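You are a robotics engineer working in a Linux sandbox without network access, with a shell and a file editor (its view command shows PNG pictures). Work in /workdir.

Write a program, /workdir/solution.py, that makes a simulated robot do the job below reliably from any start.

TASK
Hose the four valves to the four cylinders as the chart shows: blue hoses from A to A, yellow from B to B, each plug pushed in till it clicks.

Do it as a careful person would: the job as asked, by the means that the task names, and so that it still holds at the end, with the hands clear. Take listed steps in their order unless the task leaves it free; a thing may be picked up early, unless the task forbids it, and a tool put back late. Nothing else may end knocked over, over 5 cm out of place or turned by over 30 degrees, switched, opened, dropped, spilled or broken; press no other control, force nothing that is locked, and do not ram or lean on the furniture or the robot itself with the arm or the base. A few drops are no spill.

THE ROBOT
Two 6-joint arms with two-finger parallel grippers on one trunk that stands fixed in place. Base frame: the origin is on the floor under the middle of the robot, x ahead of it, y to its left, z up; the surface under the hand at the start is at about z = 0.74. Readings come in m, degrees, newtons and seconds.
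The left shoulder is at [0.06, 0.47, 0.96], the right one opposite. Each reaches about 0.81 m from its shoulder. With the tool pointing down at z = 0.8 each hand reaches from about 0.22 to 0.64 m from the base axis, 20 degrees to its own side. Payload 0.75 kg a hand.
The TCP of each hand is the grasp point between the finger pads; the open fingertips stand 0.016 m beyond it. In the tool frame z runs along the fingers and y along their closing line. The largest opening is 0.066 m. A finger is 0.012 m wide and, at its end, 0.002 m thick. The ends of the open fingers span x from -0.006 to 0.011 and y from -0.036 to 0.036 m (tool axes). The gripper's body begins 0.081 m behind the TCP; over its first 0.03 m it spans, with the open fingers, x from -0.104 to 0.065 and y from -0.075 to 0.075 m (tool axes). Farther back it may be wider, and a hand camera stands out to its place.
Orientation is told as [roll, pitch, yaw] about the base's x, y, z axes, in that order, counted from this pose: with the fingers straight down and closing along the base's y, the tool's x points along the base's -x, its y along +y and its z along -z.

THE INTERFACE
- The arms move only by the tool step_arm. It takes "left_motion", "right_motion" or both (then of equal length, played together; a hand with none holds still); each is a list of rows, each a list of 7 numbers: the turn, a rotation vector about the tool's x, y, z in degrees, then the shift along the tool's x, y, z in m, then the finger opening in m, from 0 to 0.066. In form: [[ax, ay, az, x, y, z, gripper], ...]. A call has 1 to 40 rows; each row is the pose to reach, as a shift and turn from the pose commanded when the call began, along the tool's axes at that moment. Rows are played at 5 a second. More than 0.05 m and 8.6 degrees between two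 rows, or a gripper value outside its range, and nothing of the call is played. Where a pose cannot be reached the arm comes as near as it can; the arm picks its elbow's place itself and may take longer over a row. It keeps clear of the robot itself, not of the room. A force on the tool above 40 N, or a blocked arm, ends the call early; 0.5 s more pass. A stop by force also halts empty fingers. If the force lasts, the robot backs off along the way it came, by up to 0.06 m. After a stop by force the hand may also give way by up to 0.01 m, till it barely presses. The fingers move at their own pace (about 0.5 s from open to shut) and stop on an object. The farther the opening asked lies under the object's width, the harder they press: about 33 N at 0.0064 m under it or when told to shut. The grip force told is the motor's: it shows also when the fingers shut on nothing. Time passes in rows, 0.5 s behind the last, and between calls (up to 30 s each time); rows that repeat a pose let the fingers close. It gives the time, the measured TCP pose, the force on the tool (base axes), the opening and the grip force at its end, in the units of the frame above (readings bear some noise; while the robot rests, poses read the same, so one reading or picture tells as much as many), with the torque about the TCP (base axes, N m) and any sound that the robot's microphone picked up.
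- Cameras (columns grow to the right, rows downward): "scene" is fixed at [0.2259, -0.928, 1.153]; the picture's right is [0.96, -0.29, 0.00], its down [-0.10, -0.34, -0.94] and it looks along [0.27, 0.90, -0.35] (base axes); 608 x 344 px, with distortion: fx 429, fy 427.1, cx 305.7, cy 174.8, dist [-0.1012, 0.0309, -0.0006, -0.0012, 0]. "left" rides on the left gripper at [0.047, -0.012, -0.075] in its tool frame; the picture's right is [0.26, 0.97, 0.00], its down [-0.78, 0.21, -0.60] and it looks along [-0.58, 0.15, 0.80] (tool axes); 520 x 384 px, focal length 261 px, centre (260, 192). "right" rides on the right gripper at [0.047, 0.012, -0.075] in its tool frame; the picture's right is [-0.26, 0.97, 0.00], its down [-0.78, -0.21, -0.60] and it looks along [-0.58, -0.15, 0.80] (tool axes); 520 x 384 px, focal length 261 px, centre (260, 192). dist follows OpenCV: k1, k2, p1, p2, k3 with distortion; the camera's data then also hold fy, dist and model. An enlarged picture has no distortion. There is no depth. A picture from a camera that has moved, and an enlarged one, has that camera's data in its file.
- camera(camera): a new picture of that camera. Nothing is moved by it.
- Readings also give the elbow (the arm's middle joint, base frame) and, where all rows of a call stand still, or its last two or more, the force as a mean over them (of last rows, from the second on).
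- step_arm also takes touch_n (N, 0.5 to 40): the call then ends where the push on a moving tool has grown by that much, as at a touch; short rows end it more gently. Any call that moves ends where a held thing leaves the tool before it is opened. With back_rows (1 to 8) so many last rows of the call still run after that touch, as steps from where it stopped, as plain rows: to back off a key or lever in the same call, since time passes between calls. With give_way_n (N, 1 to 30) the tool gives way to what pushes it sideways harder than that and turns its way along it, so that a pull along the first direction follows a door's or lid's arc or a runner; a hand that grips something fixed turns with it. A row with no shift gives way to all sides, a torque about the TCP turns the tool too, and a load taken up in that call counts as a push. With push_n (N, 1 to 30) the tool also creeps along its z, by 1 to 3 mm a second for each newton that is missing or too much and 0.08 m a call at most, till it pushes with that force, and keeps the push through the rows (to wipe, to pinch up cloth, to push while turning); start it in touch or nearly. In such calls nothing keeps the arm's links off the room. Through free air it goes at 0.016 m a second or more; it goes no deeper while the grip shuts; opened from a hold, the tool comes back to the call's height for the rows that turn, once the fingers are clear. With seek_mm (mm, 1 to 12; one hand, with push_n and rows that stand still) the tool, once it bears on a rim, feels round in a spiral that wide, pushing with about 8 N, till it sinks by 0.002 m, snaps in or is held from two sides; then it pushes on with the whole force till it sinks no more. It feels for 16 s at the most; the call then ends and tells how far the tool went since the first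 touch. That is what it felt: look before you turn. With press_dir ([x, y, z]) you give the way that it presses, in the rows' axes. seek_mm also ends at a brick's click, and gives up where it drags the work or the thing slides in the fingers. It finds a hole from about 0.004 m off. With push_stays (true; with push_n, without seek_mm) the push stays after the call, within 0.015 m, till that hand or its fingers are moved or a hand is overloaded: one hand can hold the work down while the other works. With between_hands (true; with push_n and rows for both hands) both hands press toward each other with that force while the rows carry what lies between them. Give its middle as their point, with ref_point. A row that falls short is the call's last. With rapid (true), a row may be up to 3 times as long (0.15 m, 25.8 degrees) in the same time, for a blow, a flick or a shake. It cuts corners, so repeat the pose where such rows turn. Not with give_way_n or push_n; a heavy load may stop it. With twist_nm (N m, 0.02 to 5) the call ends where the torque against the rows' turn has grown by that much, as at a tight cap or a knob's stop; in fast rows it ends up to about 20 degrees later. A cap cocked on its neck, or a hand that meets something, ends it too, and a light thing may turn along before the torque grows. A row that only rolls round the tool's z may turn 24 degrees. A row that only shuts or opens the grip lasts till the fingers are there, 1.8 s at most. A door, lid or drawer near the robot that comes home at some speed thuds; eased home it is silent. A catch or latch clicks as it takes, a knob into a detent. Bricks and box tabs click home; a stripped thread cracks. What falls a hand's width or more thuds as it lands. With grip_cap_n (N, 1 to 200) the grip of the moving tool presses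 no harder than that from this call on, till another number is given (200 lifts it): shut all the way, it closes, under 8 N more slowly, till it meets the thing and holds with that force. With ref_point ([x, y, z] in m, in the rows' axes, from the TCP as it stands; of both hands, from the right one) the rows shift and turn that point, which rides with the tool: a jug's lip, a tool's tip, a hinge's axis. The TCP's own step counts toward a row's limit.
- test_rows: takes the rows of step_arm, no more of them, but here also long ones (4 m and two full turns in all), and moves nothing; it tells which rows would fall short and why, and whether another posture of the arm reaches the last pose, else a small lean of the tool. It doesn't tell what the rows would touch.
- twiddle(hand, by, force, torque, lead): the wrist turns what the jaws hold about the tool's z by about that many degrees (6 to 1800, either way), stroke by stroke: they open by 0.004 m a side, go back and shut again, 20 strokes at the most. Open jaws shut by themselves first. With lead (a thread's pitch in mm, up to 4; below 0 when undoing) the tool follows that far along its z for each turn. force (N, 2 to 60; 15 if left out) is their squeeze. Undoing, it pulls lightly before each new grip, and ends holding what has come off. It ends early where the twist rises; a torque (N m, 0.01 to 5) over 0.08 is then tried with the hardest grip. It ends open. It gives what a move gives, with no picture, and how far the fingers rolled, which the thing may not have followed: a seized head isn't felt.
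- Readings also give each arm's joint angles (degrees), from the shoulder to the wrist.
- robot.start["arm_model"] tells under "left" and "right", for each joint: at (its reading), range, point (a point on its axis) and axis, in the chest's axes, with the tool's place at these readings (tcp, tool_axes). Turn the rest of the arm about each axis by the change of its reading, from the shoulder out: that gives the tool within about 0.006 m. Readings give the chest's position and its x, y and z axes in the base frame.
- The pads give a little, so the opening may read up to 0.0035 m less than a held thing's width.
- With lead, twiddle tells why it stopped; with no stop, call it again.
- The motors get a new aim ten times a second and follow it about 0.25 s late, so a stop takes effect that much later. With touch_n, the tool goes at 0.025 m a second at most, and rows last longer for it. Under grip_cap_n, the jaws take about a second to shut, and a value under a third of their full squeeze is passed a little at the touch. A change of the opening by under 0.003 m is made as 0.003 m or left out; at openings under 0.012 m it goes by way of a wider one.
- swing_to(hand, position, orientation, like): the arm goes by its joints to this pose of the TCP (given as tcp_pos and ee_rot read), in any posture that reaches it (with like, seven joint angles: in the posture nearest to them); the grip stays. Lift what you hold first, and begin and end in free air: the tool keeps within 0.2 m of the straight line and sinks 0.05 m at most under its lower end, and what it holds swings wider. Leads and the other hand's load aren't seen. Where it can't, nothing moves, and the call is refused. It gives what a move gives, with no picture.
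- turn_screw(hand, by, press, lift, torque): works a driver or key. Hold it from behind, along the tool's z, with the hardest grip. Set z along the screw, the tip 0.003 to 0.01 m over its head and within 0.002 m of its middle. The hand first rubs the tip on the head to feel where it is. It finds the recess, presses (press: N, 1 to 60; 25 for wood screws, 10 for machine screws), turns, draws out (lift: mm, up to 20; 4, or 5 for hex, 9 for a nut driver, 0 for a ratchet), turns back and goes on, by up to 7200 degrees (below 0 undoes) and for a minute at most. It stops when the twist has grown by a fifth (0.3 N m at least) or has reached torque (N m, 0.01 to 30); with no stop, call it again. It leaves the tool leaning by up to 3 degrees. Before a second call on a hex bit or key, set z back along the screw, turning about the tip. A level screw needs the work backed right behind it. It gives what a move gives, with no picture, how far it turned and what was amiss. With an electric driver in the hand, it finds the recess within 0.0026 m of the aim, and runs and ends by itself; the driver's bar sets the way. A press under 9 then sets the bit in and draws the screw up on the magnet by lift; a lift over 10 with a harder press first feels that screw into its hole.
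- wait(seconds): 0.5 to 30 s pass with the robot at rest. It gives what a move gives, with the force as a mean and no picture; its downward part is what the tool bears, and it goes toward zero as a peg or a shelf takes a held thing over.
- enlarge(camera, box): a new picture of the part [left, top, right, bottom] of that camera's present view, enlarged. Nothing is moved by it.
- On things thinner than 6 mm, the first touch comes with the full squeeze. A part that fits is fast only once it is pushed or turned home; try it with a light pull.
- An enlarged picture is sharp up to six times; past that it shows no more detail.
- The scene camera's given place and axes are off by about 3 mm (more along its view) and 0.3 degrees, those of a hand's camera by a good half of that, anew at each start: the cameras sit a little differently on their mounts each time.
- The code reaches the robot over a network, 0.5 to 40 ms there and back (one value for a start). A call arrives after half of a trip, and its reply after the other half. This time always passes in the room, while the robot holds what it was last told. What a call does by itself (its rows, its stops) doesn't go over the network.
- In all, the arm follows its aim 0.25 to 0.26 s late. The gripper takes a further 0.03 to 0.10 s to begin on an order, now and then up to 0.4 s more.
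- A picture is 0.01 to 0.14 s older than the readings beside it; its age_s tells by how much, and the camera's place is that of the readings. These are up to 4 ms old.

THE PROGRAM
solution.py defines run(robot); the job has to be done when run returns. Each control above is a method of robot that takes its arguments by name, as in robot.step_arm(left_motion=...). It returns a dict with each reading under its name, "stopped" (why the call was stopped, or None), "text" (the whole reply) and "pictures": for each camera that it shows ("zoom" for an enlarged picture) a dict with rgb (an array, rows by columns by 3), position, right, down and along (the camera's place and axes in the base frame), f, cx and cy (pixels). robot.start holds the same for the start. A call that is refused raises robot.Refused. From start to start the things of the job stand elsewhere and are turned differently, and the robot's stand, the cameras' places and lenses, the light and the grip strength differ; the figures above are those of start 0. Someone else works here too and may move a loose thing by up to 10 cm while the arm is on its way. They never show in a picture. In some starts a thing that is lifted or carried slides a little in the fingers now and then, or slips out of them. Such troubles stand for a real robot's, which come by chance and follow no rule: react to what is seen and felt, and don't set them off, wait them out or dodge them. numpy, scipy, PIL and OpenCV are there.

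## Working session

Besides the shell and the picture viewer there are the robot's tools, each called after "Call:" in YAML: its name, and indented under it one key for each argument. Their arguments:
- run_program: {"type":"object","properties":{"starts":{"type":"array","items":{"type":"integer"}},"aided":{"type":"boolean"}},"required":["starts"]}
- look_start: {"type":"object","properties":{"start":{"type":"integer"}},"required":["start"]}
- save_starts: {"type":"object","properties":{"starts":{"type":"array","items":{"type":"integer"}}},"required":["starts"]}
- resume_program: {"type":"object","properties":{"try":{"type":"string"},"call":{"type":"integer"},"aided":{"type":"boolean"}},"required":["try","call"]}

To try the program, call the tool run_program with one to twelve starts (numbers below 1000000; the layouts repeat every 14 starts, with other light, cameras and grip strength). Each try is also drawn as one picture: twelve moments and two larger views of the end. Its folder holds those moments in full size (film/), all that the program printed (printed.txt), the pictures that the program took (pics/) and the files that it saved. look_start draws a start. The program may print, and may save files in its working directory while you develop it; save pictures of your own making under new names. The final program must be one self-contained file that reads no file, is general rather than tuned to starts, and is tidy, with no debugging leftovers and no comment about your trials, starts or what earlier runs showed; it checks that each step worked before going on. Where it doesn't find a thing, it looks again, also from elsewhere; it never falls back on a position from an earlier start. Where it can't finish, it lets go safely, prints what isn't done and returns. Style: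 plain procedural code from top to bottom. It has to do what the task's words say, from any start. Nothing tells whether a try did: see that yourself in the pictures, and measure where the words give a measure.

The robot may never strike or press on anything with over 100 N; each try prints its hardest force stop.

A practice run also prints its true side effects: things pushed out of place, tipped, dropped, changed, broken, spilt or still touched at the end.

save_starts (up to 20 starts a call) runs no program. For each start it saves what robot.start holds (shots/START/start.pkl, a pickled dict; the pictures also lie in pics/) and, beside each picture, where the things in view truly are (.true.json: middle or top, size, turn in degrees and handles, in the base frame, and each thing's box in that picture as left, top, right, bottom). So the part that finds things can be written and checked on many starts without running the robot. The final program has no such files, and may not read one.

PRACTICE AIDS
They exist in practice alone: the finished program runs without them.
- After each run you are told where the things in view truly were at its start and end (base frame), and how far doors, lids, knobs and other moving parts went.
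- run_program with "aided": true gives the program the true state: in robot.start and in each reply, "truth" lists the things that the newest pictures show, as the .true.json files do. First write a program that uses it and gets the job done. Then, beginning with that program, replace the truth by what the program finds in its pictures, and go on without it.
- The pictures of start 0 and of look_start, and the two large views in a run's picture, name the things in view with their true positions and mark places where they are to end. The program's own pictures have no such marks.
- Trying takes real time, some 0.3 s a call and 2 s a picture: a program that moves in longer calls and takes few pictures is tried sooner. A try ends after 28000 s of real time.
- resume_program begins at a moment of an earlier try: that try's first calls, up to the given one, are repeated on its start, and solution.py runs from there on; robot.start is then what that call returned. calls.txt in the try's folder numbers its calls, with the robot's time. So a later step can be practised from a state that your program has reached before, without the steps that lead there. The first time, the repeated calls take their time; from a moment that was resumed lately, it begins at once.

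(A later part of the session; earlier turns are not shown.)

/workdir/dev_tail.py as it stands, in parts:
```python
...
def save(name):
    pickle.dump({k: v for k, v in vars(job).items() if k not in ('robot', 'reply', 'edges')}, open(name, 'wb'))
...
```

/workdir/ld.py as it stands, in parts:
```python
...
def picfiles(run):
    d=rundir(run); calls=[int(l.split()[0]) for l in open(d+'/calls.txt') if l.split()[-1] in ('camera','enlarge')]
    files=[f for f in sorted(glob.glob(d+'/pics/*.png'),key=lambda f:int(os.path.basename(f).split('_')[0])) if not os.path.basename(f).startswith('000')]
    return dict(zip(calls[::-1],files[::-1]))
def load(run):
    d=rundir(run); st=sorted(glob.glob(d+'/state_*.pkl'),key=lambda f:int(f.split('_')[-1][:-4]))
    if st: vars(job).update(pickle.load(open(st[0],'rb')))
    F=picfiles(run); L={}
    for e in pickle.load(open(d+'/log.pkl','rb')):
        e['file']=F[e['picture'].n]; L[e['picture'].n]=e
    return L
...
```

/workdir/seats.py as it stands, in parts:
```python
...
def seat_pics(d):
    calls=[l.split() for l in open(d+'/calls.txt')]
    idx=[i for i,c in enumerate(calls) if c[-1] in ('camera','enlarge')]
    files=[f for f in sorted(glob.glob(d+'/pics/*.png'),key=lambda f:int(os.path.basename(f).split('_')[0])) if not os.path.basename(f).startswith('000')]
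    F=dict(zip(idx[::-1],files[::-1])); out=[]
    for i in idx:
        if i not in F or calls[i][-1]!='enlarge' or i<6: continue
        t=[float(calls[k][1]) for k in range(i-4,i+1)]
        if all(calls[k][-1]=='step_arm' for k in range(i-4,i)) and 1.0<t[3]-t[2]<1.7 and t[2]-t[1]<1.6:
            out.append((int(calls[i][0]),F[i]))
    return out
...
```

View /workdir/m.png

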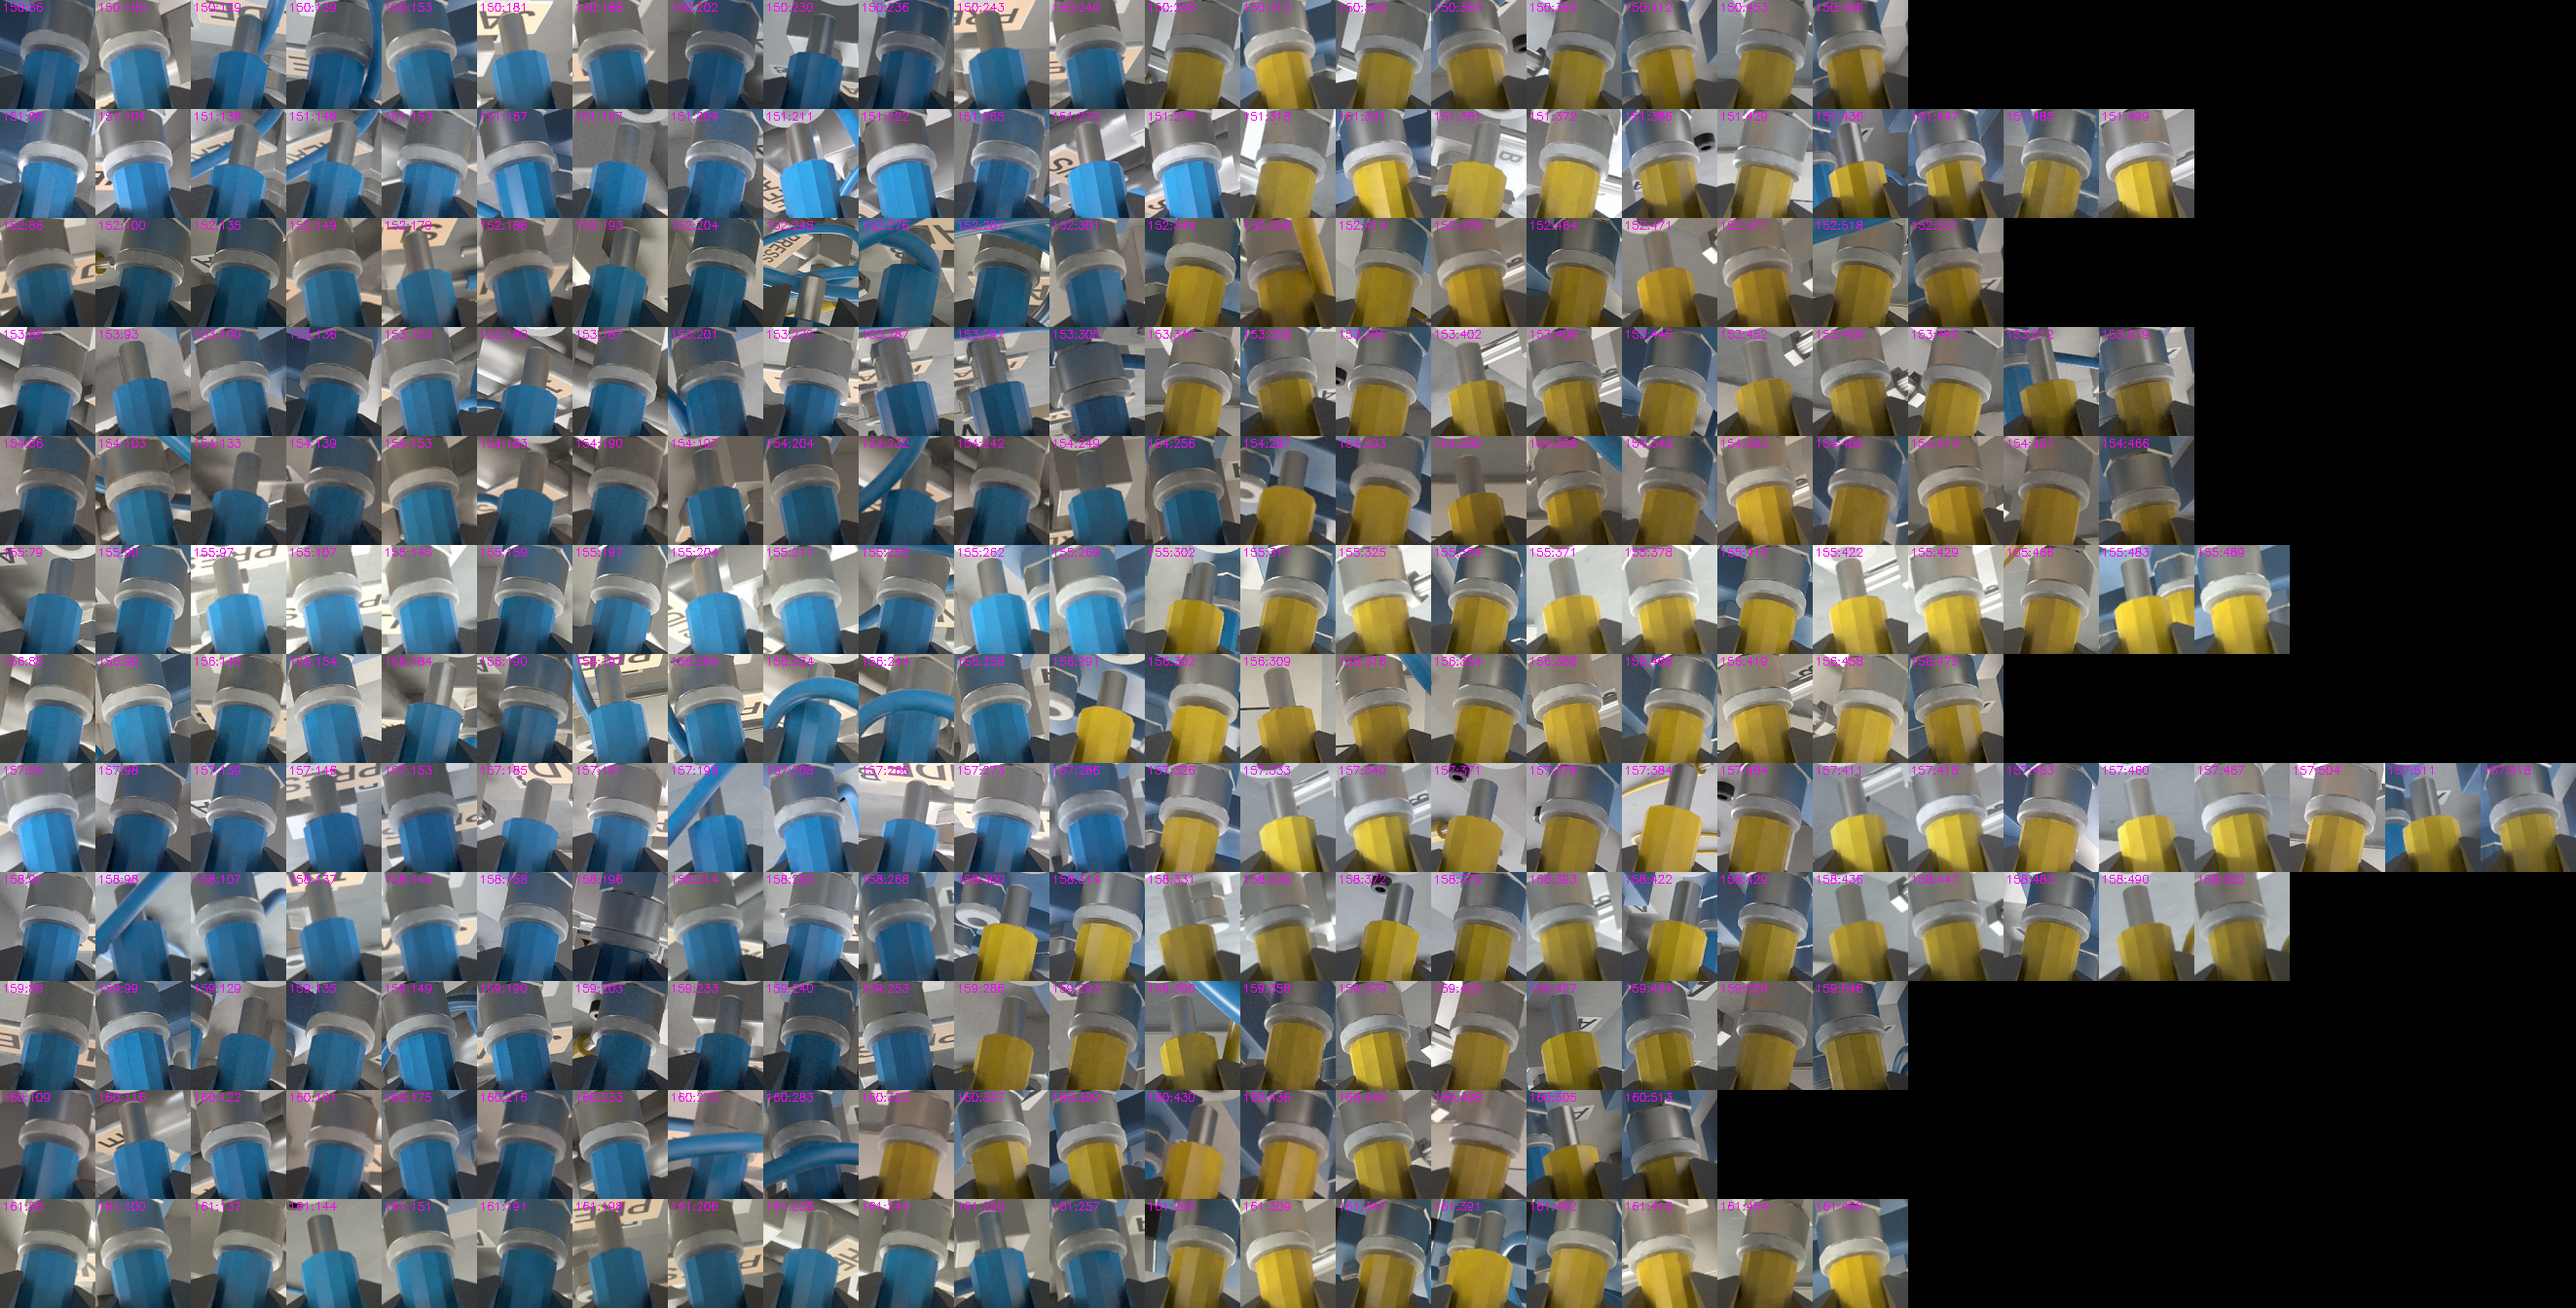

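```bash
cd /workdir && cat > byc.py <<'EOT'
import sys,glob,os,numpy as np,cv2
from PIL import Image
from ld import picfiles
ims=[]; sc=float(sys.argv[2])
for a in sys.argv[3:]:
    run,ns=a.split(':'); F=picfiles(run)
    for n in ns.split(','):
        n=int(n); n=sorted(F)[n] if n<0 else n
        im=np.array(Image.open(F[n]).convert('RGB')); im=cv2.resize(np.uint8(255*(im/255.)**0.75),(int(520*sc),int(384*sc)),interpolation=cv2.INTER_AREA)
        cv2.putText(im,f'{run[-3:]}:{n}',(4,18),0,0.6,(255,0,255),2); ims.append(im)
c=int(sys.argv[1]); ims+=[np.zeros_like(ims[0])]*(-len(ims)%c)
Image.fromarray(np.vstack([np.hstack(ims[i:i+c]) for i in range(0,len(ims),c)])).save('m.png')
EOT
sed -n 371,386p runs/048_start157/calls.txt | tr '\n' ';'; echo; sed -n 236,290p runs/048_start152/calls.txt | tr '\n' ';' | sed 's/step_arm/S/g; s/enlarge/E/g'; echo; sed -n 325,360p runs/048_start159/calls.txt | tr '\n' ';' | sed 's/step_arm/S/g; s/enlarge/E/g'; echo; python3 byc.py 4 0.8 048_start157:371,378,384,404 048_start150:249 048_start152:276,287 048_start159:358
```

```text
371 626.9 s enlarge;372 628.4 s step_arm;373 629.5 s step_arm;374 630.6 s step_arm;375 631.7 s step_arm;376 632.9 s step_arm;377 634.4 s step_arm;378 634.4 s enlarge;379 636.6 s step_arm;380 637.7 s step_arm;381 638.9 s step_arm;382 640.0 s step_arm;383 641.5 s step_arm;384 641.5 s enlarge;385 642.5 s step_arm;386 643.4 s step_arm;
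236 378.1 s S;237 379.2 s S;238 380.4 s S;239 381.5 s S;240 382.6 s S;241 384.7 s S;242 384.7 s E;243 386.6 s S;244 387.7 s S;245 388.8 s S;246 390.2 s S;247 391.7 s S;248 391.7 s E;249 393.3 s S;250 394.2 s S;251 394.2 s E;252 395.7 s S;253 395.7 s E;254 403.8 s S;255 405.1 s S;256 406.4 s S;257 409.6 s S;258 412.9 s S;259 415.0 s wait;260 415.0 s E;261 415.1 s E;262 416.2 s wait;263 416.3 s E;264 418.5 s S;265 418.5 s E;266 420.1 s S;267 420.1 s E;268 421.1 s S;269 421.1 s E;270 422.5 s S;271 422.5 s E;272 429.1 s S;273 433.1 s S;274 434.1 s S;275 435.8 s S;276 435.8 s E;277 444.9 s S;278 446.3 s S;279 448.0 s S;280 448.0 s E;281 449.9 s S;282 451.1 s S;283 452.2 s S;284 453.3 s S;285 454.4 s S;286 455.9 s S;287 456.0 s E;288 457.9 s S;289 459.4 s S;290 463.3 s S;
325 523.2 s E;326 524.3 s wait;327 524.3 s E;328 527.0 s S;329 527.0 s E;330 528.5 s S;331 528.5 s E;332 529.9 s S;333 529.9 s E;334 536.7 s S;335 540.5 s S;336 541.5 s S;337 543.2 s S;338 543.2 s E;339 544.6 s S;340 545.7 s S;341 546.8 s S;342 547.9 s S;343 549.1 s S;344 550.2 s S;345 551.6 s S;346 552.9 s S;347 554.2 s S;348 555.3 s S;349 556.6 s S;350 560.5 s S;351 561.3 s swing_to;352 562.2 s S;353 562.2 s E;354 566.3 s S;355 569.0 s S;356 570.5 s S;357 571.9 s S;358 571.9 s E;359 573.5 s S;360 574.8 s S;
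```

View /workdir/m.png

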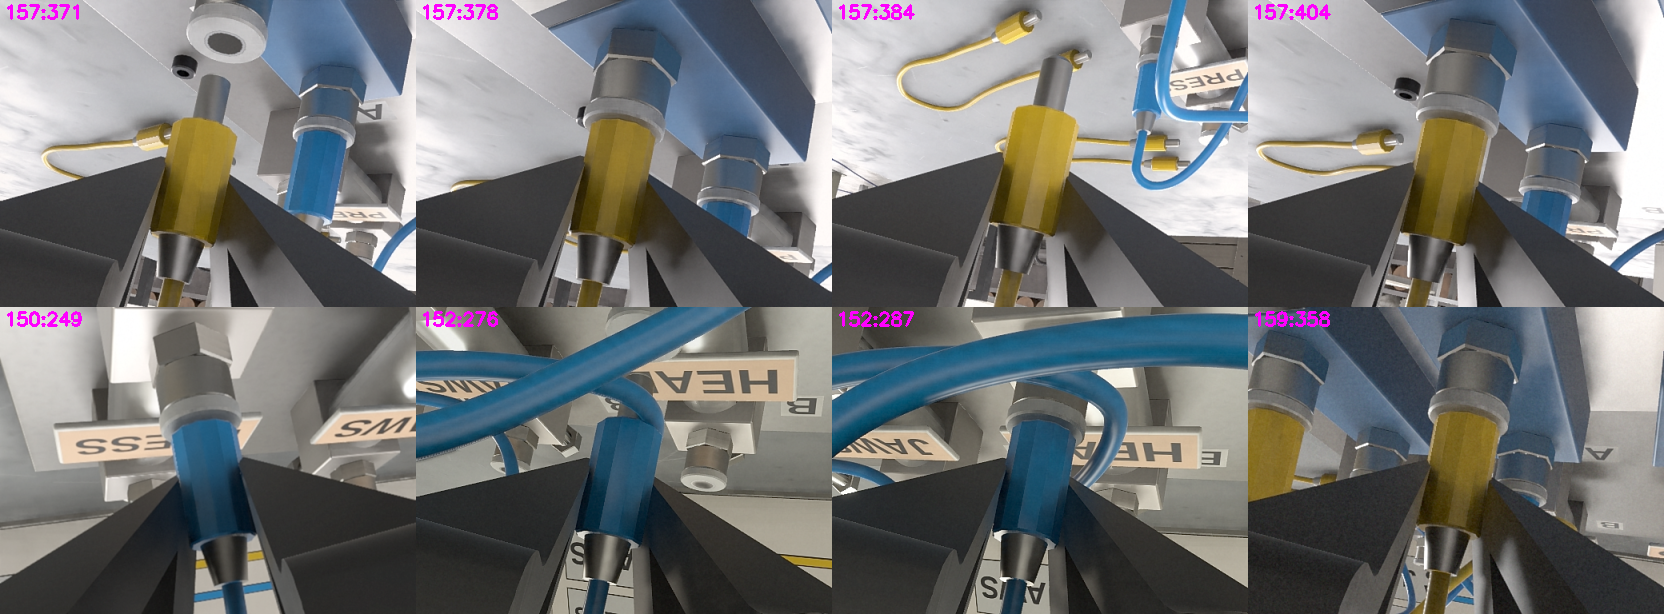

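```bash
cd /workdir && python3 - <<'EOT'
import glob,json,numpy as np,cv2
from PIL import Image
from ld import picfiles
ims=[]
for d in sorted(glob.glob('runs/048_*')):
    F=picfiles(d); last=[n for n in sorted(F)[-25:] if json.load(open(F[n][:-3]+'json'))['position'][2]>1.03 and json.load(open(F[n][:-3]+'json'))['f']<700]
    last=[n for n in last if n>sorted(F)[-1]-22]
    n=last[0]; im=np.array(Image.open(F[n]).convert('RGB')); im=np.uint8(255*(im/255.)**0.75)[30:370,40:500].copy()
    cv2.putText(im,f'{d[-3:]}:{n}',(4,18),0,0.6,(255,0,255),2); ims.append(im); print(d,last,sorted(F)[-1])
Image.fromarray(np.vstack([np.hstack(ims[i:i+4]) for i in range(0,12,4)])).save('m.png')
EOT
sed -n 356,382p runs/048_start159/calls.txt | tr '\n' ';' | sed 's/step_arm/S/g; s/enlarge/E/g'
```

```text
runs/048_start150 [471, 474, 477] 477
runs/048_start151 [504, 507] 507
runs/048_start152 [536, 539] 539
runs/048_start153 [524, 527, 530] 530
runs/048_start154 [471, 474] 474
runs/048_start155 [494, 497] 497
runs/048_start156 [477] 477
runs/048_start157 [523] 523
runs/048_start158 [507, 510, 513] 513
runs/048_start159 [551, 554] 554
runs/048_start160 [518] 518
runs/048_start161 [474, 477, 480] 480
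356 570.5 s S;357 571.9 s S;358 571.9 s E;359 573.5 s S;360 574.8 s S;361 574.8 s E;362 576.7 s S;363 578.2 s S;364 582.2 s S;365 584.7 s S;366 585.6 s S;367 587.6 s S;368 587.6 s E;369 589.0 s S;370 590.1 s S;371 591.2 s S;372 592.3 s S;373 593.7 s S;374 594.8 s S;375 595.9 s S;376 597.0 s S;377 598.1 s S;378 599.4 s S;379 599.4 s E;380 601.7 s S;381 603.3 s S;382 606.8 s S;
```

View /workdir/m.png

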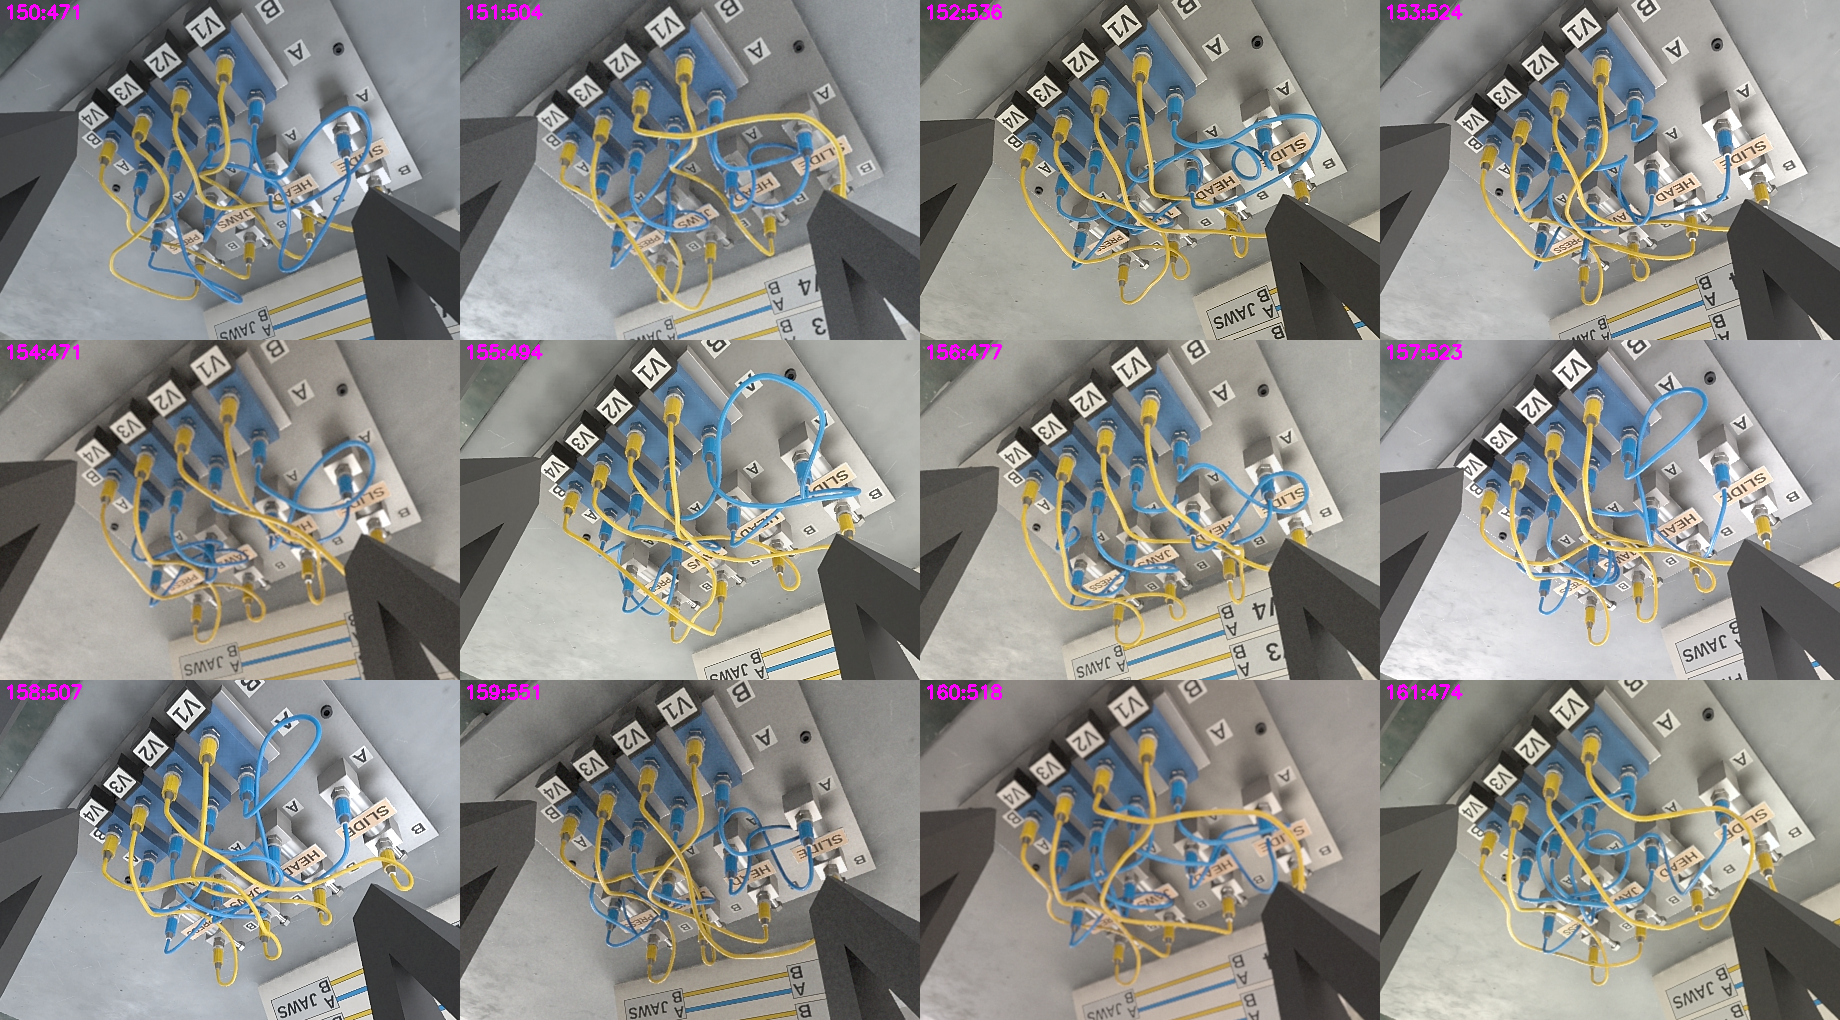

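```bash
cd /workdir && for s in 150 159; do echo == $s; grep -n swing_to runs/048_start$s/calls.txt | tr '\n' ';'; echo; done; python3 - <<'EOT'
from ld import picfiles
for s in (150,159):
    d=f'runs/048_start{s}'; C=[l.split() for l in open(d+'/calls.txt')]; F=picfiles(d)
    for c in C[2:]:
        if c[-1]=='swing_to':
            n=int(c[0]); print(s,n,' '.join(f"{x[0]}:{x[1]}{x[-1][0]}" for x in C[n-11:n+6]), 'pics', [k for k in sorted(F) if n-12<k<n+12])
EOT
md5sum solution.py runs/048_start150/solution.py
```

```text
== 150
1:1 1.2 s swing_to;2:2 3.2 s swing_to;267:267 449.7 s swing_to;
== 159
1:1 1.3 s swing_to;2:2 2.6 s swing_to;351:351 561.3 s swing_to;449:449 720.0 s swing_to;
150 267 257:429.0c 258:434.1s 259:434.2e 260:436.0s 261:437.3s 262:438.6s 263:440.9s 264:442.2s 265:443.6s 266:448.9s 267:449.7s 268:454.0s 269:454.1c 270:459.4s 271:459.4e 272:461.2s 273:462.6s pics [257, 259, 269, 271, 278]
159 351 341:546.8s 342:547.9s 343:549.1s 344:550.2s 345:551.6s 346:552.9s 347:554.2s 348:555.3s 349:556.6s 350:560.5s 351:561.3s 352:562.2s 353:562.2e 354:566.3s 355:569.0s 356:570.5s 357:571.9s pics [353, 358, 361]
159 449 439:699.4c 440:703.5s 441:703.5e 442:705.5s 443:706.8s 444:708.1s 445:709.9s 446:711.2s 447:712.5s 448:719.3s 449:720.0s 450:724.3s 451:724.3c 452:730.6s 453:730.6e 454:731.8s 455:733.3s pics [439, 441, 451, 453, 458, 460]
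3e81615df6298b1ef7f576c96bc53036  solution.py
3e81615df6298b1ef7f576c96bc53036  runs/048_start150/solution.py
```

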